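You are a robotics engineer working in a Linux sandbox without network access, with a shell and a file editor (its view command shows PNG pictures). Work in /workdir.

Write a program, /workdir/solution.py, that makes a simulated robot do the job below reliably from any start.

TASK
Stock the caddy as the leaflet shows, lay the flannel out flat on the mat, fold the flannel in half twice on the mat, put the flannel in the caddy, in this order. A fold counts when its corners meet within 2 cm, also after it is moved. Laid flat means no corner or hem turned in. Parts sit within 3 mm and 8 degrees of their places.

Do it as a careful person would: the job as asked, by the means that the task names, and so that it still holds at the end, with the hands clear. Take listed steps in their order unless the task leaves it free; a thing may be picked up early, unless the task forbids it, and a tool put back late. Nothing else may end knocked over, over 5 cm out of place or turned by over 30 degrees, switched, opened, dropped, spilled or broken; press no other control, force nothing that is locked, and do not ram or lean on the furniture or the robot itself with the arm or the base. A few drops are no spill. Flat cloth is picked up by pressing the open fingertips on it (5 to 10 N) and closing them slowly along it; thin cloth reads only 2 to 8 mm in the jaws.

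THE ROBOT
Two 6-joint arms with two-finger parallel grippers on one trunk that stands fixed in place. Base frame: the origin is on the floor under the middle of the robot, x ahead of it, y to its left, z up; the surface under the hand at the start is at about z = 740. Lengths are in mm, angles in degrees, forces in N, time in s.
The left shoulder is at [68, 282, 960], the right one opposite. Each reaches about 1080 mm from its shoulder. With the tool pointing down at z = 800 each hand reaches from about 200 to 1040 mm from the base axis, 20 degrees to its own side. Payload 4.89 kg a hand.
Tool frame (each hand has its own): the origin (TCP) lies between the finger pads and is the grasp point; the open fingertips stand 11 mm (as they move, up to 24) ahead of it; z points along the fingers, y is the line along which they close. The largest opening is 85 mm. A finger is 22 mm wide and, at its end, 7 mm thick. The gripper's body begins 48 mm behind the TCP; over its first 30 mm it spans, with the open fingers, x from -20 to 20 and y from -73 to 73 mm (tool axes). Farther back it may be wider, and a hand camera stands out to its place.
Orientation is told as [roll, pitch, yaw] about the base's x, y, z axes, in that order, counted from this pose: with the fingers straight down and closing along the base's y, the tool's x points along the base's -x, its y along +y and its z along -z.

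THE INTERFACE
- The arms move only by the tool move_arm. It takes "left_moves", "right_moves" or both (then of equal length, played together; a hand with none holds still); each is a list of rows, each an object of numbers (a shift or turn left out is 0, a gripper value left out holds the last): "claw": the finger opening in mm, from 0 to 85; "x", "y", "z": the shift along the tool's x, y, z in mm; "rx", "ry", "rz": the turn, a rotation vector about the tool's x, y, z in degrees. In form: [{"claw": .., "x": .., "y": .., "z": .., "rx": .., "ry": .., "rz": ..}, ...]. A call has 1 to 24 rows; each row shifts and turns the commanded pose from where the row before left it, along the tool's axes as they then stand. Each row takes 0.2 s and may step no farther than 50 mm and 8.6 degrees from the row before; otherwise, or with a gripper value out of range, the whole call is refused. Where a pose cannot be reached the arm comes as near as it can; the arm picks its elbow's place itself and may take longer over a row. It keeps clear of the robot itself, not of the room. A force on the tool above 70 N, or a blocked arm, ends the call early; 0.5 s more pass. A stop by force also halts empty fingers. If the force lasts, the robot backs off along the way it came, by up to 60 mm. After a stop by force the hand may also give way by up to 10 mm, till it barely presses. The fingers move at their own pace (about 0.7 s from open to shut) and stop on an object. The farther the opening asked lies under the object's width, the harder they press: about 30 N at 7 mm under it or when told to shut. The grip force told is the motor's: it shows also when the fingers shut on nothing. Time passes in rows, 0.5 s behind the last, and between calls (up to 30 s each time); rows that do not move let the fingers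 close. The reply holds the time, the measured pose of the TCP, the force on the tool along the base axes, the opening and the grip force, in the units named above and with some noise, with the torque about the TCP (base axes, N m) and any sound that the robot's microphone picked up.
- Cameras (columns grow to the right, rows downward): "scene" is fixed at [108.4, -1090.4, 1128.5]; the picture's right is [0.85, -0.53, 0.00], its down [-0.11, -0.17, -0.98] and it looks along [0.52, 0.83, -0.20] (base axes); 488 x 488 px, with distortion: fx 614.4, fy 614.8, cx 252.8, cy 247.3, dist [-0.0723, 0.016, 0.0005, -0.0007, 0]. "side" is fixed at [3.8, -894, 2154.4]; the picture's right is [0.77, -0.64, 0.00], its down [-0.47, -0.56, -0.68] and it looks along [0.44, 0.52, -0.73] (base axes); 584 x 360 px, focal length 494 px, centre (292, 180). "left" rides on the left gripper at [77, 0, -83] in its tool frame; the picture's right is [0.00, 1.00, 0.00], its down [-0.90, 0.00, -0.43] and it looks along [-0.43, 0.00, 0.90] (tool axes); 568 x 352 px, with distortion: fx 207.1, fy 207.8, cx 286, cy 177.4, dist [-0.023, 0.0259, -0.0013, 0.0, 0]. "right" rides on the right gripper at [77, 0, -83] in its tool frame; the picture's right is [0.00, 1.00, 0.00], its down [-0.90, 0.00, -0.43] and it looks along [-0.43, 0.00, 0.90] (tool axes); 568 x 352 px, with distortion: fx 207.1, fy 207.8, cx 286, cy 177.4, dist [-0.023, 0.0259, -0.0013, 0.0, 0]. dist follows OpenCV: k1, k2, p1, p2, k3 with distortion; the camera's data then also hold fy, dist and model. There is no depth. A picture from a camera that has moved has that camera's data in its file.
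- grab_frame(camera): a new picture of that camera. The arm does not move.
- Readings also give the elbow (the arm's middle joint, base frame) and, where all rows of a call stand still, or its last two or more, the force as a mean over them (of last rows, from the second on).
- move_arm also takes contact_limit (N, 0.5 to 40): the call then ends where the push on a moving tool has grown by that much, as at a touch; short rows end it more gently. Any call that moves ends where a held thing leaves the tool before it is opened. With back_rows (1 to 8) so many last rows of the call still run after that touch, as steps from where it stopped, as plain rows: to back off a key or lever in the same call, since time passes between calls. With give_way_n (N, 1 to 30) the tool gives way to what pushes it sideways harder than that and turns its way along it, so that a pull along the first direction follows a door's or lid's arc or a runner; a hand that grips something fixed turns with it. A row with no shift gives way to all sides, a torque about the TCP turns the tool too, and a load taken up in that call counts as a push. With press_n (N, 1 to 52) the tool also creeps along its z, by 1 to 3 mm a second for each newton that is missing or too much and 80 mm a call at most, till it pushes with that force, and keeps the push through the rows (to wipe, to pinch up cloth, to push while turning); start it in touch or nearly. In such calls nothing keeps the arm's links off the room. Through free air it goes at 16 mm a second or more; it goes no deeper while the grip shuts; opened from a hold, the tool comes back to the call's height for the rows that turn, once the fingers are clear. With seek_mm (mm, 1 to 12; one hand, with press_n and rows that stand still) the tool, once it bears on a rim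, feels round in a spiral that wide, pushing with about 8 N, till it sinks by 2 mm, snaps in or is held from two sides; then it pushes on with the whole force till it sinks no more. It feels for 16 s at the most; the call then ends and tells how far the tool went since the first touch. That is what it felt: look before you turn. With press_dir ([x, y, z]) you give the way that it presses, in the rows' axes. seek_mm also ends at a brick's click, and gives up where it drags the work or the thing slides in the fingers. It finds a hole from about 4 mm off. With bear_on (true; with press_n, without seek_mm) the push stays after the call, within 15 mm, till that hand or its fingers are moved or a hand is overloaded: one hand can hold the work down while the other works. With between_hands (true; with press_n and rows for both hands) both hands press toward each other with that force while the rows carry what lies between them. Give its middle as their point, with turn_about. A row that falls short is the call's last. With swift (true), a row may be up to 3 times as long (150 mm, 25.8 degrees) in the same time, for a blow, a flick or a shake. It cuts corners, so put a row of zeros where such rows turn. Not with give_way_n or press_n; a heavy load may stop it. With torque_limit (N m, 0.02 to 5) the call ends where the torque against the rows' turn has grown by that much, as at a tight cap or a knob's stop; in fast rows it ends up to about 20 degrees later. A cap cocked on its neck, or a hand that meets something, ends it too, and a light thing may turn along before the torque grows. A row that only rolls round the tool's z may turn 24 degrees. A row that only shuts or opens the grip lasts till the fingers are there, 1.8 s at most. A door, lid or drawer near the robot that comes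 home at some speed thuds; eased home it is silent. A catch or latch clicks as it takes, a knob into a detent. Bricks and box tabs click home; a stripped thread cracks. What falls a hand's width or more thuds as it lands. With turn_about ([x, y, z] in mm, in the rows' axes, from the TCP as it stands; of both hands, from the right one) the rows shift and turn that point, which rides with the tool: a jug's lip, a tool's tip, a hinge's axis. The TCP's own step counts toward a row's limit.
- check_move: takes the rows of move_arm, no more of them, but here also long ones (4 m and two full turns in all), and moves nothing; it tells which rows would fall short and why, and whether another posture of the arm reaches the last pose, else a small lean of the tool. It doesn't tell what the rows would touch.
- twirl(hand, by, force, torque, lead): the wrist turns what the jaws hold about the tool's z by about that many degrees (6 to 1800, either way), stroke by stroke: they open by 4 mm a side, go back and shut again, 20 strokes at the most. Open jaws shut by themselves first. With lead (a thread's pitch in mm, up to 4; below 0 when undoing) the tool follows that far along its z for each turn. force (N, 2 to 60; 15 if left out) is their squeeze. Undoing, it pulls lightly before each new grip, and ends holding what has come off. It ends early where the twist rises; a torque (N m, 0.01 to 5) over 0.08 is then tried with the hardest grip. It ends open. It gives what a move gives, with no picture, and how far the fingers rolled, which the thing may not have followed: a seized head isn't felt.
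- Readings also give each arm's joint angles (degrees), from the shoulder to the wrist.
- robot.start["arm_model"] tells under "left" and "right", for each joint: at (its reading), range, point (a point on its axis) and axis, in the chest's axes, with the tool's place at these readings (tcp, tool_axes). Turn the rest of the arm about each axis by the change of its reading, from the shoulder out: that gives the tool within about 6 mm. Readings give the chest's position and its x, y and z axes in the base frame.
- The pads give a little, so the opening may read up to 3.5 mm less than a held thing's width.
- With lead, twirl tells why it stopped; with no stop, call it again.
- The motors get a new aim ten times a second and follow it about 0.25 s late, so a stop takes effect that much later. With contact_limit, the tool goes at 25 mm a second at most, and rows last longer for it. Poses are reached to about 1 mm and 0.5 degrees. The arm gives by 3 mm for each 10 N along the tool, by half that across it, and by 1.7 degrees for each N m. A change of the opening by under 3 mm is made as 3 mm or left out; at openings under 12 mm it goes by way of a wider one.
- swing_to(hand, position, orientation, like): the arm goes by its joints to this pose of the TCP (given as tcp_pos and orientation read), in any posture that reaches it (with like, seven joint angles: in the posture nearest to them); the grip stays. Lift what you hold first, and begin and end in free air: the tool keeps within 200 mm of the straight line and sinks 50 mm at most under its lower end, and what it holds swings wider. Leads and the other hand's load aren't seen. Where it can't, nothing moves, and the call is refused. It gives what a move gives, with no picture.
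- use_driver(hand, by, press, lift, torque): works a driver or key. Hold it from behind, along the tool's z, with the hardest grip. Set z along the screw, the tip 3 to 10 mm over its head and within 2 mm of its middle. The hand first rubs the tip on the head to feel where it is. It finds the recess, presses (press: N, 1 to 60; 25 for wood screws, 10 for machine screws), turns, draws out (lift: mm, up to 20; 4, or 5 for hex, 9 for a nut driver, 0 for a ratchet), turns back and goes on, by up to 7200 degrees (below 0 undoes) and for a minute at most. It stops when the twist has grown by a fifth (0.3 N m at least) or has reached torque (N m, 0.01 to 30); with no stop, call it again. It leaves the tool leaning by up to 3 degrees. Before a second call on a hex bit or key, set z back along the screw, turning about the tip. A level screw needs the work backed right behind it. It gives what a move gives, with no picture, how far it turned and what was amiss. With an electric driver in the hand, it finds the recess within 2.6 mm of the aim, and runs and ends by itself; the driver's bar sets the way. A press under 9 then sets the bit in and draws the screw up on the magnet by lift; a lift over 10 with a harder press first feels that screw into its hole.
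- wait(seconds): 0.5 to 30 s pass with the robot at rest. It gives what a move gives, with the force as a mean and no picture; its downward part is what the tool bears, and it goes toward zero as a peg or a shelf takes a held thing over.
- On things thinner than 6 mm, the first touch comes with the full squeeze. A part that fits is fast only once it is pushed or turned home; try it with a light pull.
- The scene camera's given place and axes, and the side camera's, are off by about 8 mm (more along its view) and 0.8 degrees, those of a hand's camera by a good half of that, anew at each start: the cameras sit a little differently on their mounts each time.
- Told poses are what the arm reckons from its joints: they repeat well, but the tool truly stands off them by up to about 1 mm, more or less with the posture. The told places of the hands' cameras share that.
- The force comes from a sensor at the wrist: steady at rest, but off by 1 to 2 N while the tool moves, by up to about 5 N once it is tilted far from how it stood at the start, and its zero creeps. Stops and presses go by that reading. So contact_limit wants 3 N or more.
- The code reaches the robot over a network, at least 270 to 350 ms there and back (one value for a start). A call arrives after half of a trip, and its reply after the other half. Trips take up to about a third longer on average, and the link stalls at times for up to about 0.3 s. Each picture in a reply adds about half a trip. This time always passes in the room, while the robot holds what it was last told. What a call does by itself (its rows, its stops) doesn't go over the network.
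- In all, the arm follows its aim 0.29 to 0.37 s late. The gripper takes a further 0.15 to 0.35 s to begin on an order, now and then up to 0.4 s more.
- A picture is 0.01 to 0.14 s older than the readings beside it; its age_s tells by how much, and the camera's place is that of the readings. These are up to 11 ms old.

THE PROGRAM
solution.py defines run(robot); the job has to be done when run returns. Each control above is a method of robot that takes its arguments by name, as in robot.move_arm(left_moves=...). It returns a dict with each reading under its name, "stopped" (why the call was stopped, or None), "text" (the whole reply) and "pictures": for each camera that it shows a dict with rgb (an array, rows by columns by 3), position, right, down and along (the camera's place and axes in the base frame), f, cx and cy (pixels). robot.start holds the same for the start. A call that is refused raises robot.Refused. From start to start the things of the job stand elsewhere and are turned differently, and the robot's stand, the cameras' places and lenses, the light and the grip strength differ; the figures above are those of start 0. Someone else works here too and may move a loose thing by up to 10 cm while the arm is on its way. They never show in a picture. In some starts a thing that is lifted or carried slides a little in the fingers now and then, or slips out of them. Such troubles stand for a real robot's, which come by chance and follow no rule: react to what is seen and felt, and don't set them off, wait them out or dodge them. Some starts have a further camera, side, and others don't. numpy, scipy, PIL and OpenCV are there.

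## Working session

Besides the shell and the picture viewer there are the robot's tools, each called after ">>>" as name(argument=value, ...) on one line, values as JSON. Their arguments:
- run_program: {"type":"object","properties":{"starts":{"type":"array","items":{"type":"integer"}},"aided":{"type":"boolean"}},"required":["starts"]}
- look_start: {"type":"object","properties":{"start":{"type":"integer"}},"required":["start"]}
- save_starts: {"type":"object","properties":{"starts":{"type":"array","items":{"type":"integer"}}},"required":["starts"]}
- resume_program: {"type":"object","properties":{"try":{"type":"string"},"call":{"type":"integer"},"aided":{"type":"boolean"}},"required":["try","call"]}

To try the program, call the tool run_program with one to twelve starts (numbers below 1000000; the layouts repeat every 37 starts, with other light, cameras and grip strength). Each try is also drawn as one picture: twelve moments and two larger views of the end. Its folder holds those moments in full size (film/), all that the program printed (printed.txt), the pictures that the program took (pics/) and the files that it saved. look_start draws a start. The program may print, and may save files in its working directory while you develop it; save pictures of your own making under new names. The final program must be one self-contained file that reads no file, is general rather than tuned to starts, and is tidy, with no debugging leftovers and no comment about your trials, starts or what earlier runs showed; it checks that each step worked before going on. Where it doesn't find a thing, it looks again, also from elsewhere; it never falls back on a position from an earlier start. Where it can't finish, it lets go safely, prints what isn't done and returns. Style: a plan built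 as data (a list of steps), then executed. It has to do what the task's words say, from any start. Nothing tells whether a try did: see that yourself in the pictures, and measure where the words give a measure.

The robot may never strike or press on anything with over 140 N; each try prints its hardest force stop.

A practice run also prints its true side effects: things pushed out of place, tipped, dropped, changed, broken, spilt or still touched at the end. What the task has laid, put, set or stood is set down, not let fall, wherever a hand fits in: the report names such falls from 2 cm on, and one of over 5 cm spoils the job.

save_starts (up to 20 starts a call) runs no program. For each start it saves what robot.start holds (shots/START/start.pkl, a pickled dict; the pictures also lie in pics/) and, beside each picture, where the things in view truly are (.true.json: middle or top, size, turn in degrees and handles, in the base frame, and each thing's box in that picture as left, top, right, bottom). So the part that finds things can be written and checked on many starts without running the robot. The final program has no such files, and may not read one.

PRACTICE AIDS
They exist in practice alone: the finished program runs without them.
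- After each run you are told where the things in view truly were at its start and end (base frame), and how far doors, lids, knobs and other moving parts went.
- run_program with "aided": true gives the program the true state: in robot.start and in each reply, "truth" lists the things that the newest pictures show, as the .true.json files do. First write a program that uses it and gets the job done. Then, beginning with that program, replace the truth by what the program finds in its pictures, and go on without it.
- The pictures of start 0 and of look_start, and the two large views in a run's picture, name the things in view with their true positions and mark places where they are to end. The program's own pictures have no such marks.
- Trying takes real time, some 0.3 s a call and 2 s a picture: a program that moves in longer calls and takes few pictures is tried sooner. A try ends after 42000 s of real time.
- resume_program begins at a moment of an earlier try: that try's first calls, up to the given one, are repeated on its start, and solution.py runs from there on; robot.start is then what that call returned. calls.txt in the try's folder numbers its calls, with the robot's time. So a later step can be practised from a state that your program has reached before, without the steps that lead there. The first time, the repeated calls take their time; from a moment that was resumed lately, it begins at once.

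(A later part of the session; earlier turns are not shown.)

View /workdir/v/a.png

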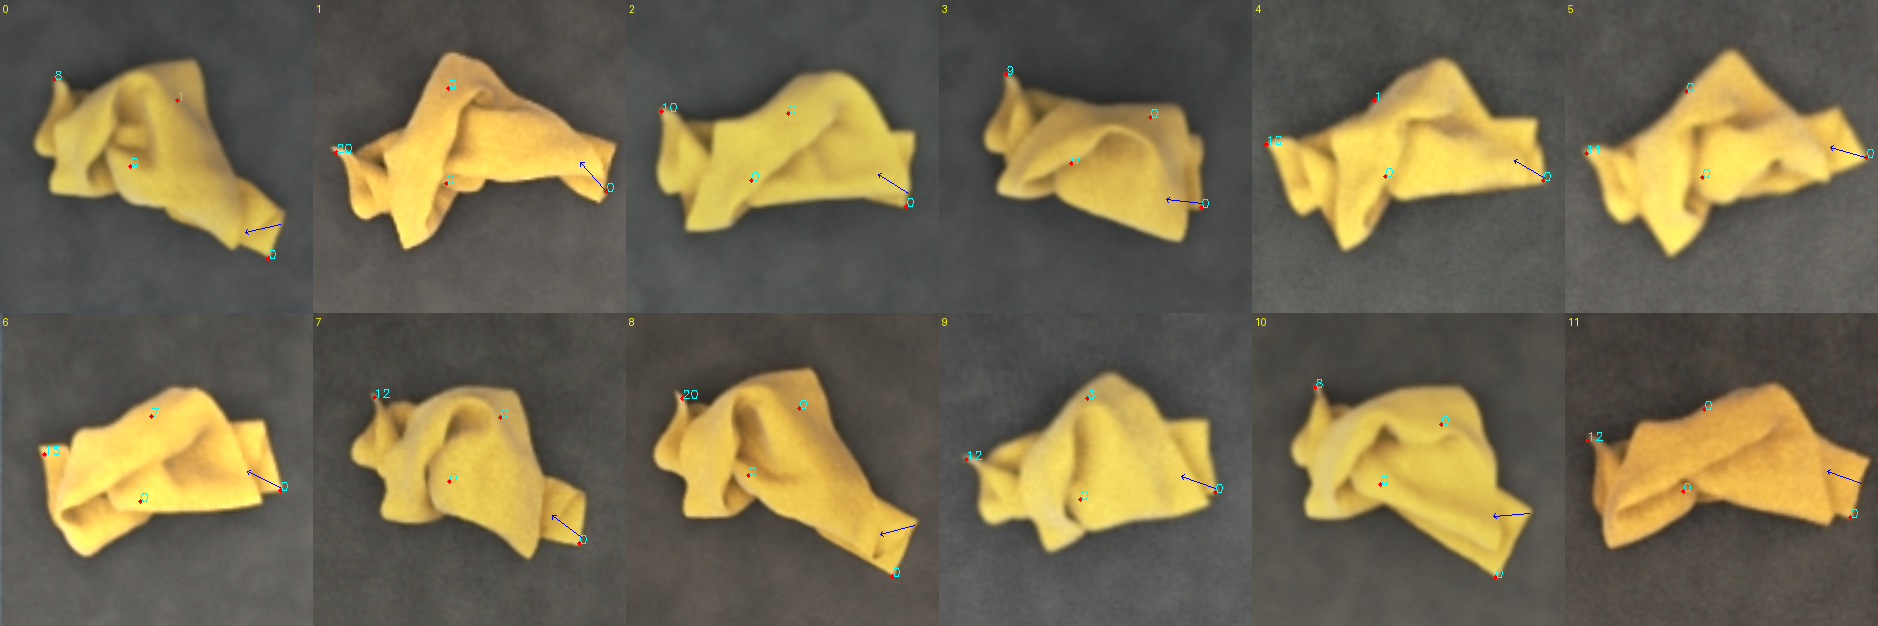

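```bash
cd /workdir; wc -l src/*.py dev/exp{8,9,10,12}.py; cat src/a_core.py
```

```text
   337 src/a_core.py
   151 src/b_fit.py
    93 src/c_see.py
   306 src/d_bench.py
   321 src/e_stock.py
   371 src/f_fold.py
    48 dev/exp8.py
   126 dev/exp9.py
   172 dev/exp10.py
   153 dev/exp12.py
  2078 total
"""Stock the polishing caddy, then spread the flannel, fold it twice and put it in the caddy.

Lengths are in mm, angles in degrees, places in the base frame. A hand's pose is the vector
[x, y, z, lean_x, lean_y, yaw]: the tool is turned by yaw about the vertical and then leant, so
that the fingers point toward (lean_x, lean_y) by as many degrees as that vector is long.
"""
import itertools
from functools import cached_property, lru_cache
from typing import NamedTuple
import pickle, time  #D

import cv2
import numpy as np
from scipy import ndimage, optimize, spatial
from scipy.spatial.transform import Rotation

HANDS = ("left", "right")
UP = np.array([0.0, 0.0, 1.0])
TOOL_DOWN = np.diag([-1.0, 1.0, -1.0])
PAD_WIDTH = 22.0
_LOG = open("log.txt", "w")  #D
_PICS = []  #D
np.set_printoptions(precision=1, suppress=True, linewidth=200)  #D
def log(*a):  #D
    print(*[round(float(x), 2) if isinstance(x, (float, np.floating)) else x for x in a], file=_LOG); _LOG.flush()  #D


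class Mishap(Exception):
    """A thing is not where it was thought to be; a new look and a new try may help."""


class Failed(Exception):
    """A step could not be done."""


# ---------------------------------------------------------------- geometry

def heading(angle):
    return np.array([np.cos(np.radians(angle)), np.sin(np.radians(angle))])


def bearing(vector):
    return float(np.degrees(np.arctan2(vector[1], vector[0])))


def wrap(angle, period=360.0):
    return (angle + period / 2) % period - period / 2


def norm(vector):
    return np.linalg.norm(vector, axis=-1)


def unit(vector):
    return np.asarray(vector, float) / max(norm(vector), 1e-9)


def across(vector):
    """The plane vector turned a quarter turn to the left."""
    return np.array([-vector[1], vector[0]])


def at_height(point, z):
    return np.array([point[0], point[1], z], float)


def pose(point, yaw=0.0, lean=(0.0, 0.0)):
    return np.array([*point[:3], *lean, yaw], float)


def shifted(q, offset):
    return q + np.array([*offset, 0.0, 0.0, 0.0])


def at_least(q, z):
    return shifted(q, max(0.0, z - q[2]) * UP)


def lean_matrix(lean):
    return Rotation.from_rotvec([lean[1], -lean[0], 0.0], degrees=True).as_matrix()


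def tool_axes(q):
    return lean_matrix(q[3:5]) @ turn_matrix("z", q[5]) @ TOOL_DOWN


def downward(q):
    """The downward direction in the tool's axes."""
    return (-tool_axes(q)[2]).tolist()


def turn_matrix(axis, angle):
    return Rotation.from_euler(axis, angle, degrees=True).as_matrix()


def frame(point, axes=np.eye(3)):
    return np.block([[axes, np.array(point, float)[:, None]], [np.zeros((1, 3)), np.ones((1, 1))]])


def level_frame(place, z=0.0):
    """The frame at a place [x, y, yaw] of the table."""
    return frame(at_height(place, z), turn_matrix("z", place[2]))


def carried(matrix, points):
    return np.asarray(points, float) @ matrix[:3, :3].T + matrix[:3, 3]


def pose_of(tool):
    """The pose of a hand whose tool has this frame."""
    lean = unit(tool[:2, 2]) * np.degrees(np.arccos(np.clip(-tool[2, 2], -1, 1)))
    return pose(tool[:3, 3], bearing((lean_matrix(lean).T @ tool[:3, :3] @ TOOL_DOWN)[:, 0]), lean)


def tip_ahead(opening):
    """How far the fingertips stand ahead of the TCP; the linkage swings them forward as they shut."""
    return np.sqrt(57.15 ** 2 - (opening / 2 - 5.1) ** 2) - 32.8


# ---------------------------------------------------------------- the arms

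SIDE = {"left": 1.0, "right": -1.0}
UPPER_ARM, FOREARM, WRIST_SIDE, WRIST_AHEAD, WRIST_TO_TCP = 425.0, 392.0, 134.0, 100.0, 242.0


def shoulder(hand):
    return np.array([60.0, 420.0 * SIDE[hand], 960.0])


class Posture:
    """Where the joints of an arm lie for a pose of its hand."""

    def __init__(self, hand, q):
        axes, base, side = tool_axes(q), shoulder(hand), SIDE[hand]
        self.wrist = q[:3] - WRIST_TO_TCP * axes[:, 2]
        flat = (self.wrist - base)[:2]
        self.azimuth = bearing(flat) + side * np.degrees(np.arcsin(min(1.0, WRIST_SIDE / norm(flat))))
        ahead, normal = at_height(heading(self.azimuth), 0), at_height(heading(self.azimuth + 90), 0)
        link = np.cross(axes[:, 2], normal)
        self.regular = norm(link)
        link = unit(link)
        self.inner_wrist = self.wrist - WRIST_AHEAD * link
        self.forearm_end = self.inner_wrist + side * WRIST_SIDE * normal
        out, rise = (self.forearm_end - base) @ ahead, self.forearm_end[2] - base[2]
        span = np.hypot(out, rise)
        self.spare = min(UPPER_ARM + FOREARM - span, span - 200.0)
        cosine = (UPPER_ARM ** 2 + span ** 2 - FOREARM ** 2) / (2 * UPPER_ARM * span)
        lift = np.arctan2(rise, out) + np.arccos(np.clip(cosine, -1, 1))
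        self.elbow = base + UPPER_ARM * (np.cos(lift) * ahead + np.sin(lift) * UP)
        self.roll = np.degrees(np.arctan2(np.cross(-link, axes[:, 0]) @ axes[:, 2], -link @ axes[:, 0]))
        self.roll += 360 * np.round((self.azimuth - q[5] - self.roll) / 360)

    def underside(self):
        """Points under the wrist's joints."""
        disc = np.insert(45 * heading(np.arange(0, 360, 45)).T, 2, -62, axis=1)
        return np.vstack([joint + disc for joint in (self.wrist, self.inner_wrist, self.forearm_end)])

    def fine(self, spare=10.0):
        return self.spare >= spare and abs(self.roll) <= 170 and self.regular > 0.3


def leant_to_reach(hand, point, yaw, ahead=0.0, toward=None, least=0.0):
    """The pose with this point so far ahead of the TCP, and with the smallest lean that the arm reaches.

    It leans away from the shoulder, or else along the bearing toward."""
    if toward is None:
        toward = bearing(point - shoulder(hand))
    for tilt in np.arange(least, 75.0, 2.0):
        q = pose(point, yaw, tilt * heading(toward))
        q = shifted(q, -ahead * tool_axes(q)[:, 2])
        if Posture(hand, q).spare >= 10:
            break
    return q


# ---------------------------------------------------------------- pictures

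class View:
    """A picture of a hand's camera, with the camera's frame and lens and with the frame and opening of the hand."""

    def __init__(self, data, hand, tool, opening):
        self.rgb, self.hand, self.tool, self.opening = data["rgb"].astype(np.float32), hand, tool, opening
        self.told = frame(data["position"], Rotation.from_matrix(np.column_stack([data["right"], data["down"], data["along"]])).as_matrix())
        self.lens = np.array([[data["f"], 0, data["cx"]], [0, data.get("fy", data["f"]), data["cy"]], [0, 0, 1]], float)
        self.dist = np.array(data.get("dist", np.zeros(5)), float)
        self.mount(np.zeros(6))

    @cached_property
    def tones(self):
        """For each pixel: log red over green, log blue over green, and log green."""
        red, green, blue = np.moveaxis(np.log(cv2.GaussianBlur(self.rgb, (0, 0), 0.6) + 2), -1, 0)
        return np.stack([red - green, blue - green, green], -1)

    def mount(self, error):
        """Correct the told place by the shift and the turn with which the camera sits on its mount."""
        self.position = carried(self.told, error[:3])
        self.axes = self.told[:3, :3] @ Rotation.from_rotvec(error[3:], degrees=True).as_matrix()

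    def shows(self, points):
        """Which of the points lie within the picture and not behind the fingers."""
        pixels = self.project(points)
        inside = (pixels > 4).all(-1) & (pixels < np.array(self.rgb.shape[1::-1]) - 5).all(-1)
        eye, ray = (self.position - self.tool[:3, 3]) @ self.tool[:3, :3], (np.asarray(points, float) - self.position) @ self.tool[:3, :3]
        _, y, z = np.moveaxis(eye + ray * (eye[0] - PAD_WIDTH / 2) / np.maximum(-ray[..., :1], 1e-6), -1, 0)
        behind = tip_ahead(self.opening) + 4 - z
        between = (np.abs(y) < 0.85 * self.opening / 2 - 3) & (z > -35)
        return inside & ((behind < 0) | between | (np.abs(y) > self.opening / 2 + 14 + behind))

    def project(self, points):
        """Pixels of the points; far outside the picture for those that the camera cannot see."""
        local = (np.asarray(points, float) - self.position) @ self.axes
        depth = np.maximum(local[..., 2], 1e-3)
        x, y = local[..., 0] / depth, local[..., 1] / depth
        r2 = np.minimum(x * x + y * y, 4.0)
        k1, k2, p1, p2, k3 = self.dist
        gain = 1 + r2 * (k1 + r2 * (k2 + r2 * k3))
        u = x * gain + 2 * p1 * x * y + p2 * (r2 + 2 * x * x)
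        v = y * gain + p1 * (r2 + 2 * y * y) + 2 * p2 * x * y
        pixels = np.stack([u, v], -1) * self.lens.diagonal()[:2] + self.lens[:2, 2]
        return np.where(r2[..., None] < 4.0, pixels, -1000.0)

    def rays(self, pixels):
        pixels = np.asarray(pixels, float)
        ideal = cv2.undistortPoints(pixels.reshape(-1, 1, 2), self.lens, self.dist).reshape(-1, 2)
        rays = np.column_stack([ideal, np.ones(len(ideal))]) @ self.axes.T
        return (rays / norm(rays)[:, None]).reshape(*pixels.shape[:-1], 3)

    def on_plane(self, pixels, point, normal=UP):
        rays = self.rays(pixels)
        return self.position + rays * (((point - self.position) @ normal) / (rays @ normal))[..., None]

    def sample(self, image, points, outside=0.0):
        """The image's values at the pixels where a two-dimensional array of points appears."""
        pixels = self.project(points).astype(np.float32)
        return cv2.remap(image.astype(np.float32), pixels[..., 0], pixels[..., 1], cv2.INTER_LINEAR,
                         borderMode=cv2.BORDER_CONSTANT, borderValue=(outside,) * 3)

    def edge_strength(self, lines):
        """How fast the colour changes along these lines of pixels; changes of shade count less."""
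        slope = slopes(self.rgb, lines)
        return norm(slope - 0.6 * slope.mean(axis=-1, keepdims=True))


def slopes(image, lines):
    return ndimage.gaussian_filter1d(cv2.remap(image, lines[..., 0], lines[..., 1], cv2.INTER_CUBIC), 1.5, axis=1, order=1, mode="nearest")


def triangulate(eyes, points):
    """The place where the lines from the eyes through the points meet, and the widest miss."""
    rejections = [np.eye(3) - np.outer(d, d) for d in (unit(point - eye) for eye, point in zip(eyes, points))]
    place = np.linalg.solve(sum(rejections), sum(r @ eye for r, eye in zip(rejections, eyes)))
    return place, max(norm(r @ (place - eye)) for r, eye in zip(rejections, eyes))


# ---------------------------------------------------------------- the robot

class Rig:
    """The robot, driven by poses in the base frame."""

    def __init__(self, robot):
        self.robot = robot
        self.reading = robot.start
        self.aim = {hand: self.pose(hand) for hand in HANDS}
        self.mounts = {hand: np.zeros(6) for hand in HANDS}
        self.eyes = {}

    def tool(self, hand):
        axes = Rotation.from_euler("xyz", self.reading[hand + "_orientation"], degrees=True).as_matrix() @ TOOL_DOWN
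        return frame(self.reading[hand + "_tcp_pos"], axes)

    def pose(self, hand, tool=None):
        q = pose_of(self.tool(hand) if tool is None else tool)
        roll = -SIDE[hand] * self.reading[hand + "_joint angles"][6]
        q[5] += 360 * np.round((Posture(hand, q).roll - roll) / 360)
        return q

    def opening(self, hand):
        return self.reading[hand + "_opening"]

    def force(self, hand):
        return np.array(self.reading[hand + "_ft_force"], float)

    def send(self, rows, **options):
        """One call of move_arm; returns why it was stopped, or None."""
        t0 = time.time()  #D
        self.reading = self.robot.move_arm(**{hand + "_moves": moves for hand, moves in rows.items()}, **options)
        log("   t", self.reading["t"], "w", round(time.time() - t0), "n", len(list(rows.values())[0]), options or "", (self.reading["stopped"] or "")[:150], *[f"{h[0].upper()} {self.pose(h)} F{self.force(h)} o{self.opening(h)} g{self.reading[h + '_grasp_force']}" for h in rows])  #D
        return self.reading["stopped"]

    def move(self, paths, step=45.0, turn=8.4, claw=None, **options):
        """Lead the hands together through their lists of poses; returns why they were stopped, or None."""
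        paths = {hand: np.vstack([self.aim[hand], path]) for hand, path in paths.items()}
        legs = np.array([np.diff(path, axis=0) for path in paths.values()])
        turn /= 1 + max(norm(path[:, 3:5]).max() for path in paths.values()) / 200
        counts = np.maximum(norm(legs[..., :3]) / step, norm(legs[..., 3:]) / turn).max(axis=0)
        counts = np.maximum(np.ceil(counts - 1e-6), 1).astype(int)
        marks = np.concatenate([[0]] + [leg + np.arange(1, n + 1) / n for leg, n in enumerate(counts)])
        poses = {hand: np.column_stack([np.interp(marks, np.arange(len(path)), column) for column in path.T]) for hand, path in paths.items()}
        for batch in np.array_split(np.arange(1, len(marks)), np.ceil((len(marks) - 1) / 24)):
            rows = {hand: [row_between(way[k - 1], way[k]) for k in batch] for hand, way in poses.items()}
            for hand in set(rows) & set(claw or ()):
                rows[hand][0]["claw"] = float(claw[hand])
            stopped = self.send(rows, **options)
            misses = {hand: self.pose(hand) - way[batch[-1]] for hand, way in poses.items()}
            for hand, miss in misses.items():
                astray = stopped or norm(miss[:3]) > 5 or norm(miss[3:]) > 2
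                if astray and not stopped: log("   ASTRAY", hand, miss, [l[:200] for l in self.reading["text"].split("\n") if ":" not in l[:25]][:1])  #D
                self.aim[hand] = poses[hand][batch[-1]] + (miss if astray or "press_n" in options else 0)
            if stopped or max(norm(miss[:3]) for miss in misses.values()) > 15:
                return stopped or "fell short"
        return None

    def grip(self, openings, **options):
        """Take the jaws through their lists of openings while the arms stand still."""
        stopped = self.send({hand: [{"claw": float(w)} for w in widths] for hand, widths in openings.items()}, **options)
        if stopped or options:
            self.aim.update({hand: self.pose(hand) for hand in openings})
        return stopped

    def look(self, camera):
        reply = self.robot.grab_frame(camera=camera)
        hand = camera if camera in HANDS else "left"
        view = View(reply["pictures"][camera], hand, self.tool(hand), self.opening(hand))
        view.mount(self.mounts.get(camera, np.zeros(6)))
        if camera in self.eyes:
            view.tool = view.told @ np.linalg.inv(self.eyes[hand])
            self.aim[hand] = self.pose(hand, view.tool)
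        view.index = len(_PICS); _PICS.append(dict(reply["pictures"][camera], cam=camera, mount=self.mounts.get(camera), tool=view.tool, truth=reply.get("truth"), reading={k: v for k, v in self.reading.items() if k.startswith(HANDS) or k == "t"}))  #D
        fl = [t for t in reply.get("truth") or [] if t["name"] == "flannel"]  #D
        log("   pic", view.index, camera, *([np.array(fl[0]["own_corners"]).astype(int).tolist(), fl[0]["top_z"], fl[0]["lies_open"]] if fl else []))  #D
        return view


def row_between(a, b):
    axes = tool_axes(a)
    turn = Rotation.from_matrix(axes.T @ tool_axes(b)).as_rotvec(degrees=True)
    return dict(zip(("x", "y", "z", "rx", "ry", "rz"), map(float, [*axes.T @ (b - a)[:3], *turn])))
```

```bash
cd /workdir; cat src/c_see.py; cat src/d_bench.py
```

```text
# ---------------------------------------------------------------- seeing the flannel

CLOTH, LAYER = 300.0, 3.0


def cloth_mask(view):
    """The pixels that show the flannel: those that are plainly yellow, and the warm ones beside them, where it shines."""
    rgb = cv2.GaussianBlur(view.rgb, (0, 0), 0.7) + 4
    logs = np.log(rgb)
    rgb /= np.exp(np.median((logs - logs[..., 1:2])[np.ptp(logs, axis=-1) < 0.3], axis=0))
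    red, green, blue = np.moveaxis(np.log(rgb), -1, 0)
    amount = (rgb[..., 0] + rgb[..., 1]) / 2 - rgb[..., 2]
    yellow = ndimage.binary_opening(((green - blue) - 0.6 * np.abs(red - green) > 0.32) & (amount > 12))
    warm = (green - blue > 0.18) & (red - blue > 0.25) & (amount > 10)
    mask = ndimage.binary_dilation(yellow, iterations=8, mask=warm)
    inner = ndimage.binary_erosion(mask, iterations=2)
    return inner | (mask & (amount > 0.45 * ndimage.maximum_filter(amount, 5)))


def outline_in(view, middle, half):
    """The flannel's outline on the level plane through middle, as plane points."""
    points = grid(middle, (half, half), 1.0, middle[2])
    patch = ndimage.binary_opening(view.sample(cloth_mask(view), points) > 0.5)
    contours = cv2.findContours(patch.astype(np.uint8), cv2.RETR_EXTERNAL, cv2.CHAIN_APPROX_NONE)[0]
    best = max(contours, key=cv2.contourArea, default=None)
    if best is None or cv2.contourArea(best) < 600:
        raise Mishap
    return points[best[:, 0, 1], best[:, 0, 0], :2]


def extreme(points, angle, band=1.5):
    reach = points @ heading(angle)
    return points[reach > reach.max() - band].mean(axis=0)


def coverage(outline):
    """The share of the open flannel's area that this outline holds."""
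    return cv2.contourArea(outline.astype(np.float32)) / CLOTH ** 2


class Tip(NamedTuple):
    """A point of the flannel's outline, and the direction from there into the cloth."""
    point: np.ndarray
    inward: float

    def refound(self, outline, reach=45.0):
        """The same tip on this outline."""
        near = outline[norm(outline - self.point) < reach]
        if len(near) < 20:
            raise Mishap
        depth = near @ heading(self.inward) + 0.25 * np.abs((near - self.point) @ heading(self.inward + 90))
        return self._replace(point=near[depth < depth.min() + 1.5].mean(axis=0))


def tip_at(outline, point):
    """The tip at this point of the outline; it points along the middle between its two sides."""
    near = outline[norm(outline - point) < 45] - point
    return Tip(point, bearing((near / np.maximum(norm(near), 10)[:, None]).sum(axis=0)))


def sharpest_tip(outline, allowed):
    """The allowed tip that has the least cloth round it."""
    contour, spots = outline.astype(np.float32), np.mgrid[-20:21:2, -20:21:2].reshape(2, -1).T
    spots = spots[norm(spots) <= 20]

    def bulk(point):
        return 1000 * (not allowed(point)) + sum(cv2.pointPolygonTest(contour, tuple(map(float, spot)), False) > 0 for spot in point + spots)

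    return tip_at(outline, min(cv2.convexHull(contour)[:, 0].astype(float), key=bulk))


def corners_of(outline, yaw):
    """The corners of an outline that lies about square to the yaw: near right, far right, far left, near left."""
    return np.array([extreme(outline, yaw + angle) for angle in (225, 315, 45, 135)])


def misfit(outline, corners):
    """How far the sides between the corners are from the outline, for 30 points on each side."""
    sides = np.linspace(corners, np.roll(corners, -1, axis=0), 30, axis=1)
    return spatial.cKDTree(outline).query(sides)[0]


def beside(outline, tip, distance):
    """The point of the straighter side that lies at this distance from the tip."""
    ring = np.roll(outline, -norm(outline - tip.point).argmin(), axis=0)
    sides = [side[:np.argmax(norm(side - tip.point) > distance + 25)] for side in (ring, ring[::-1])]
    side = min(sides, key=lambda side: np.abs((side - side[0]) @ across(unit(side[-1] - side[0]))).mean())
    point = side[np.argmax(norm(side - tip.point) > distance)]
    normal = across(unit(side[-1] - side[len(side) // 2]))
    inside = cv2.pointPolygonTest(outline.astype(np.float32), tuple(map(float, point + 6 * normal)), False) > 0
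    return Tip(point, bearing(normal if inside else -normal))


# ---------------------------------------------------------------- the things

TABLE = 740.0
MAT_SIZE, MAT_TOP = (376.0, 396.0), TABLE + 2
CADDY_SIZE, WALL_TOP, RACK_TOP, PIN_TOP = (300.0, 236.0), TABLE + 31, TABLE + 27.7, TABLE + 48
TRAY_MIDDLE, TRAY_FLOOR, SOCKET_FLOOR = (-32.0, 0.0), TABLE + 6, TABLE + 8
SLOTS = [(118.0, 94.0), (118.0, 58.0), (118.0, 22.0)]
PINS = [(118.0, -14.0), (118.0, -48.0)]
RECESS = (118.0, -90.0)
WOOD = (0.32, -0.43)
TABS = [(u + end, v) for u, v in SLOTS for end in (-22.5, 22.5)]


def caddy_shape(spacing):
    tray = prism(rectangle((-32, 0), (236, 236), 0.2), TABLE, WALL_TOP, spacing)
    rack = prism(rectangle((118, 0), (64, 236), 0.2), TABLE, RACK_TOP, spacing)
    return np.vstack([tray[tray[:, 0] < 80], rack[rack[:, 0] > 92]])


MAT_SHAPE = prism(rectangle((0, 0), MAT_SIZE, 6), TABLE, MAT_TOP, 20)
CADDY_SHAPE = caddy_shape(14)
RACK_SHAPE = np.vstack([caddy_shape(6), marking(circle(38.4) + RECESS, RACK_TOP)]
                       + [marking(rectangle(tab, (7, 22), 0.2), RACK_TOP) for tab in TABS])
STANCES = (np.eye(3), turn_matrix("y", 90), turn_matrix("z", 90) @ turn_matrix("x", 90))
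LABEL_HALF, LID, BEVEL = 73.0, 10.0, 0.25


class Kind(NamedTuple):
    """A sort of part. Its frame lies in its middle, with z upward when it stands; its tone is relative to the table's."""
    name: str
    size: tuple
    tone: tuple
    seat_level: float

    @property
    def round(self):
        return self.size[0] == self.size[1]

    @property
    def core(self):
        """The stretch of its axis that has the tone."""
        return (self.size[2] / 2 - LID if self is POT else -self.size[2] / 2), self.size[2] / 2

    def extent(self, stance):
        return np.abs(STANCES[stance] @ self.size)

    def frame(self, place, level, stance=0):
        return level_frame(place, level + self.extent(stance)[2] / 2) @ frame(np.zeros(3), STANCES[stance])

    def block_round(self, own):
        """The upright box round a part that has this frame."""
        yaw = bearing(own[:, np.argmin(np.abs(own[2, :3]))])
        size = np.abs(turn_matrix("z", -yaw) @ own[:3, :3]) @ self.size
        return Block(at_height(own[:, 3], yaw), size[:2], own[2, 3] + size[2] / 2, 1.0, own[2, 3] - size[2] / 2)

    @lru_cache
    def shape(self):
        outline = circle(self.size[0]) if self.round else rectangle((0, 0), self.size[:2], 1.5)
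        shape = prism(outline, *self.core, 4.5, crease=True)
        if self is POT:
            seam = shape[:, 8] == -1
            shape[seam, 6:9], shape[seam, 12] = shape[seam, 9:12], True
            body = prism(0.98 * outline, -self.size[2] / 2, self.core[0], 4.5)
            shape = np.vstack([shape, body[body[:, 8] != 1]])
        shape[:, :3] -= BEVEL * np.abs(shape[:, 8:9]) * (shape[:, 6:9] + shape[:, 9:12])
        return shape


STICKS = (Kind("red stick", (30.0, 20.0, 62.0), (0.87, -0.24, -0.47), SOCKET_FLOOR),
          Kind("green stick", (30.0, 20.0, 62.0), (-0.21, -0.55, 0.15), SOCKET_FLOOR),
          Kind("white stick", (30.0, 20.0, 62.0), (0.18, -0.16, 0.65), SOCKET_FLOOR))
DRUM = Kind("felt drum", (26.0, 26.0, 28.0), (0.21, -0.29, 0.54), RACK_TOP)
POT = Kind("polish pot", (36.0, 36.0, 48.0), (0.18, -0.16, -0.55), SOCKET_FLOOR)


class Part:
    """A part: its kind, its seat in the caddy's frame, and where and how it was last seen at rest."""

    def __init__(self, kind, seat):
        self.kind, self.seat, self.seated = kind, seat, False
        self.place, self.level, self.stance = None, TABLE, 0

    @property
    def frame(self):
        return self.kind.frame(self.place, self.level, self.stance)

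    @property
    def block(self):
        size = self.kind.extent(self.stance)
        rounding = size[0] / 2 if self.kind.round and self.stance == 0 else 0.0
        return Block(self.place, size[:2] - 2 * rounding, self.level + size[2], rounding)


# ---------------------------------------------------------------- seeing the things

def likeness(tones, wanted, shade=0.0):
    """How like the wanted tone the tones are (0 to 1); they may be darker by the shade."""
    misses = tones - wanted
    misses[..., 2] -= np.clip(misses[..., 2], -shade, 0)
    return np.exp(-0.5 * ((misses / (np.array([0.06, 0.06, 0.25]) + 0.12 * np.abs(wanted))) ** 2).sum(axis=-1))


def grid(middle, half, cell, z):
    x, y = np.meshgrid(*[c + np.arange(-h, h + 1e-6, cell) for c, h in zip(middle[:2], half)], indexing="ij")
    return np.dstack([x, y, np.full_like(x, z)])


def layers(views, images, points, blocks=()):
    """What each view's image shows at a two-dimensional array of points; NaN where it does not see them."""
    return np.array([np.where(in_sight(view, points, blocks), view.sample(image, points), np.nan) for view, image in zip(views, images)])


def mean_seen(values, axis=None):
    return np.nansum(values, axis=axis) / (np.isfinite(values).sum(axis=axis) + 0.3)


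def contrast(image, inner, outer):
    return cv2.filter2D(image, -1, inner / inner.sum() - outer / outer.sum(), borderType=cv2.BORDER_REPLICATE)


def bare_table(views):
    """For each view, the silhouette of all that hides the blue table top."""
    points, silhouettes = grid((800, 50), (200, 550), 8.0, TABLE), []
    for own in ([view for view in views if view.hand == hand] for hand in HANDS):
        blues = [view.tones[..., 1] - view.tones[..., 0] for view in own]
        level = np.percentile(np.concatenate([view.sample(blue, points)[view.shows(points)] for view, blue in zip(own, blues)]), 92)
        silhouettes += [Silhouette(view, (blue - level + 0.3) / 0.18) for view, blue in zip(own, blues)]
    return silhouettes


def footprint(views, size):
    """The rough place of a rectangle of this size that hides the table top; None if there is none."""
    points, plain = grid((850, 100), (380, 700), 4.0, TABLE), bare_table(views)
    bare = np.sort(np.nan_to_num(layers(plain, [view.outside for view in plain], points)), axis=0)[-2]
    best = (0.4, None)
    for yaw in np.arange(-30.0, 31.0, 2.0):
        gap = Block(np.array([0, 0, yaw]), size, 0).gap(grid((0, 0), (280, 280), 4.0, 0))
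        score = contrast(bare, np.abs(gap - 6) < 7, np.abs(gap + 14) < 13)
        if score.max() > best[0]:
            best = (score.max(), at_height(points.reshape(-1, 3)[score.argmax()], yaw))
    log("footprint", *best)  #D
    return best[1]


def calibrate(views, fingers, mat, caddy):
    """How both cameras sit on their mounts, and the exact places of mat and caddy; None if the pictures do not fit."""
    plain = bare_table(views)
    pads = [(view, view.pads(), np.eye(4)) for view in fingers]

    def sights(values, pictures):
        for view in pictures + fingers:
            view.mount(values[:12].reshape(2, 6)[HANDS.index(view.hand)])
        things = (MAT_SHAPE, level_frame(values[12:15])), (CADDY_SHAPE, level_frame(values[15:]))
        return [(view, *thing) for view in pictures for thing in things]

    spread = [4, 4, 6, 0.5, 0.5, 0.5] * 2 + [10, 10, 3] * 2
    values, _ = fit(lambda trial: sights(trial, plain), np.r_[np.zeros(12), mat, caddy], spread, (20, 12, 6))
    values, _ = fit(lambda trial: sights(trial, views), values, spread, (4, 3))
    values, quality = fit(lambda trial: sights(trial, views) + pads, values, spread, (6, 4, 2.5, 2))
    log("calibration", quality, np.round(values, 2).tolist())  #D
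    return (dict(zip(HANDS, values[:12].reshape(2, 6))), values[12:15], values[15:]) if quality > 0.75 else None


class Bench:
    """What is known of the things on the table."""

    def __init__(self):
        self.mat = self.caddy = None
        self.table_tones = {}
        self.parts = []

    def colours(self, view):
        return view.tones - self.table_tones[view.hand]

    def in_caddy(self, spot):
        return at_height(placed(spot, self.caddy), self.caddy[2])

    def level(self, points):
        """The height of the surface under the points."""
        gaps = [Block(place, size, 0).gap(points) for place, size in ((self.caddy, CADDY_SIZE), (self.mat, MAT_SIZE))]
        return np.select([gaps[0] < 0, gaps[1] < 0], [TRAY_FLOOR, MAT_TOP], TABLE)

    def caddy_blocks(self):
        walls = [((u, 0), (9, 236)) for u in (-145.5, 81.5)] + [((-32, v), (236, 9)) for v in (-113.5, 113.5)]
        return [Block(self.in_caddy((118, 0)), (64, 236), RACK_TOP)] + [Block(self.in_caddy(spot), size, WALL_TOP) for spot, size in walls]

    def part_blocks(self, without):
        return [part.block for part in self.parts if part is not without and part.place is not None]

    def blocks(self, without):
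        """What stands in the way of this part."""
        pins = [Block(self.in_caddy(pin), (0, 0), PIN_TOP, 3) for pin in PINS if pin != without.seat]
        return self.caddy_blocks() + pins + self.part_blocks(without)

    def learn_table(self, views):
        points = grid(self.caddy, (160, 500), 6.0, TABLE)
        for hand in HANDS:
            seen = np.vstack([view.sample(view.tones, points)[view.shows(points)] for view in views if view.hand == hand])
            blue = seen[:, 1] - seen[:, 0]
            self.table_tones[hand] = np.median(seen[blue > np.percentile(blue, 95) - 0.2], axis=0)

    def read_rack(self, views):
        """List the parts in the leaflet's order, each stick with the slot that is marked in its colour."""
        points = np.insert(placed(TABS, self.caddy), 2, RACK_TOP, axis=1).reshape(3, 2, 3)
        marks = np.column_stack([np.nanmedian(layers(views, [self.colours(view)[..., k] for view in views], points), axis=(0, 2)) for k in (0, 1)])
        slots, kinds = optimize.linear_sum_assignment(norm(marks[:, None] - np.array([kind.tone[:2] for kind in STICKS])))
        self.parts = [Part(STICKS[kind], SLOTS[slot]) for slot, kind in zip(slots, kinds)] + [Part(DRUM, pin) for pin in PINS] + [Part(POT, RECESS)]

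    def refit_caddy(self, views, blocks, guess=None, near=None):
        """Fit the caddy where it was last seen, or at the guess; with near, only by its edges round that spot of it."""
        place = self.caddy if guess is None else guess
        shape = RACK_SHAPE if near is None else RACK_SHAPE[norm(RACK_SHAPE[:, :2] - near) < 105]
        woods = [Silhouette(view, (norm(self.colours(view)[..., :2] - WOOD) - 0.1) / 0.16) for view in views]
        for pictures, spread, searches in ((woods, (6, 6, 2), (14, 8, 4)), (views, (2, 2, 0.5), (2.5, 2))):
            p0, q0 = place, locals().get("quality")  #D
            place, quality = fit(lambda trial: [(view, shape, level_frame(trial)) for view in pictures], place, spread, searches, blocks)
        log("caddy", q0, quality, np.round(place, 2).tolist(), (p0 - self.caddy)[:2], (place - p0)[:2])  #D
        if quality > 0.5:
            self.caddy = place
            for part in self.parts:
                if part.seated:
                    part.place = self.in_caddy(part.seat)
        return quality > 0.5

    def match(self, part, views, place, stance, search=5):
        """Fit the part near the place: how well outline and colour agree (0 to 1), the place and the level."""
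        kind, blocks = part.kind, self.blocks(part)
        level = part.level if part.seated else float(self.level(place))
        spread = (6, 6, 1e-3 if kind.round and stance == 0 else 30)
        place, quality = fit(lambda trial: [(view, kind.shape(), kind.frame(trial, level, stance)) for view in views],
                             place, spread, (search, 3, 2), blocks)
        inside = [(x, y, kind.core[1] - z) for x in (-7, 7) for y in (-6, 6) for z in (2, 0.3 * np.ptp(kind.core))]
        points = carried(kind.frame(place, level, stance), [inside])
        colour = mean_seen(layers(views, [likeness(self.colours(view), kind.tone, 0.6) for view in views], points, blocks))
        log("   match", kind.name, stance, quality, colour, np.round(place, 1).tolist())  #D
        return quality * (colour > 0.3), place, level

    def refit(self, part, views):
        """Bring the part's place up to date; False if it is not seen there."""
        quality, place, _ = self.match(part, views, part.place, part.stance)
        if quality > 0.55:
            part.place = place
        return quality > 0.55

    def read_label(self, pot, views):
        """Turn the standing pot's frame so that its label faces along -x."""
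        angles = np.arange(0.0, 360.0, 2.0)
        rim = np.insert(heading(angles).T, 2, 0, axis=1)
        points = pot.frame[:3, 3] + rim * pot.kind.size[0] / 2 + np.array([-3.0, 3.0, 9.0])[:, None, None] * UP
        white = layers(views, [likeness(self.colours(view), STICKS[2].tone, 0.7) for view in views], points, self.blocks(pot))
        toward = np.array([view.position for view in views])[:, None, None] - points
        weights = np.clip((toward * rim).sum(axis=-1) / norm(toward) - 0.15, 0, 1) / norm(toward) ** 2
        votes = np.nansum(weights * (np.minimum(white, 0.6) - 0.3), axis=(0, 1))
        scores = (np.abs(wrap(angles[:, None] - angles)) < LABEL_HALF) @ votes
        pot.place[2] = wrap(bearing(heading(angles) @ np.exp((scores - scores.max()) / np.abs(votes).max())) + 180)
        log("   label", pot.place[2])  #D

    def candidates(self, part, views, points, stance):
        """The places among the points where the part's colour fills the room that it would take up, best first."""
        kind, size, solid = part.kind, part.kind.extent(stance), [Block(self.caddy, CADDY_SIZE, RACK_TOP)]
        if stance == 0:
            heights = size[2] / 2 + np.linspace(max(kind.core[0] + 2, 10 - size[2] / 2), kind.core[1] - 2, 2 + 2 * (size[2] > 50))
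        else:
            heights, size = size[2] * np.array([0.4, 0.8]), np.array([np.ptp(kind.core), size[1]])
        level, images = self.level(points), [likeness(self.colours(view), kind.tone, 0.6) for view in views]
        filled = np.mean([mean_seen(layers(views, images, points + (level + z)[..., None] * UP, self.caddy_blocks()[:1]), 0) for z in heights], axis=0)
        bare = layers(views, [likeness(self.colours(view), np.zeros(3), 0.8) for view in views], points + TABLE * UP, solid)
        free = np.maximum(np.nan_to_num(bare).max(axis=0), 0.6 * (level > TABLE))
        taken = np.any([block.gap(points) < 6 for block in self.caddy_blocks() + self.part_blocks(part)], axis=0)
        found, round_about = [], kind.round and stance == 0
        for yaw in np.arange(0.0, 1.0 if round_about else 180.0, 22.5):
            shape = Block(np.array([0, 0, yaw]), *(((0, 0), 0, size[0] / 2) if round_about else (size[:2], 0)))
            gap = shape.gap(grid((0, 0), (51, 51), 3.0, 0))
            ring = np.abs(gap - 11) < 5
            score = contrast(filled, gap < 0, ring) * np.clip(cv2.filter2D(free, -1, ring / ring.sum()) / 0.3 - 0.8, 0, 1) * ~taken
            peaks = (score == ndimage.maximum_filter(score, 11)) & (score > 0.12)
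            found += [(value, at_height(point, yaw)) for value, point in zip(score[peaks], points[peaks])]
        best = []
        for value, place in sorted(found, key=lambda item: -item[0]):
            if all(norm((place - other)[:2]) > 20 for other in best) and len(best) < 3:
                best.append(place)
                log("   candidate", kind.name, stance, value, place)  #D
        return best

    def search(self, part, views, middle, half):
        """Look for the part, standing or lying, in this stretch of the table; False if it is not there."""
        kind, points, best = part.kind, grid(middle, half, 3.0, 0.0), (0.55,)
        for stance in range(2 if kind.round else 3):
            for spot in self.candidates(part, views, points, stance):
                middle = at_height(spot, TABLE + 25)
                nearest = sorted(views, key=lambda view: norm(view.position - middle) + 1e3 * (not view.shows(middle)))[:4]
                turns = (0, 180) if stance and kind is POT else (0,) if kind.round or stance else (0, 45, 90, 135)
                for yaw in spot[2] + np.array(turns):
                    guess = at_height(spot[:2] - np.mean(kind.core) * heading(yaw) * (stance > 0), yaw)
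                    best = max(best, (*self.match(part, nearest, guess, stance), stance), key=lambda result: result[0])
                if best[0] > 0.8:
                    break
            if best[0] > 0.8:
                break
        if len(best) > 1:
            _, part.place, part.level, part.stance = best
            if kind is POT and part.stance == 0:
                self.read_label(part, views)
        return len(best) > 1
```

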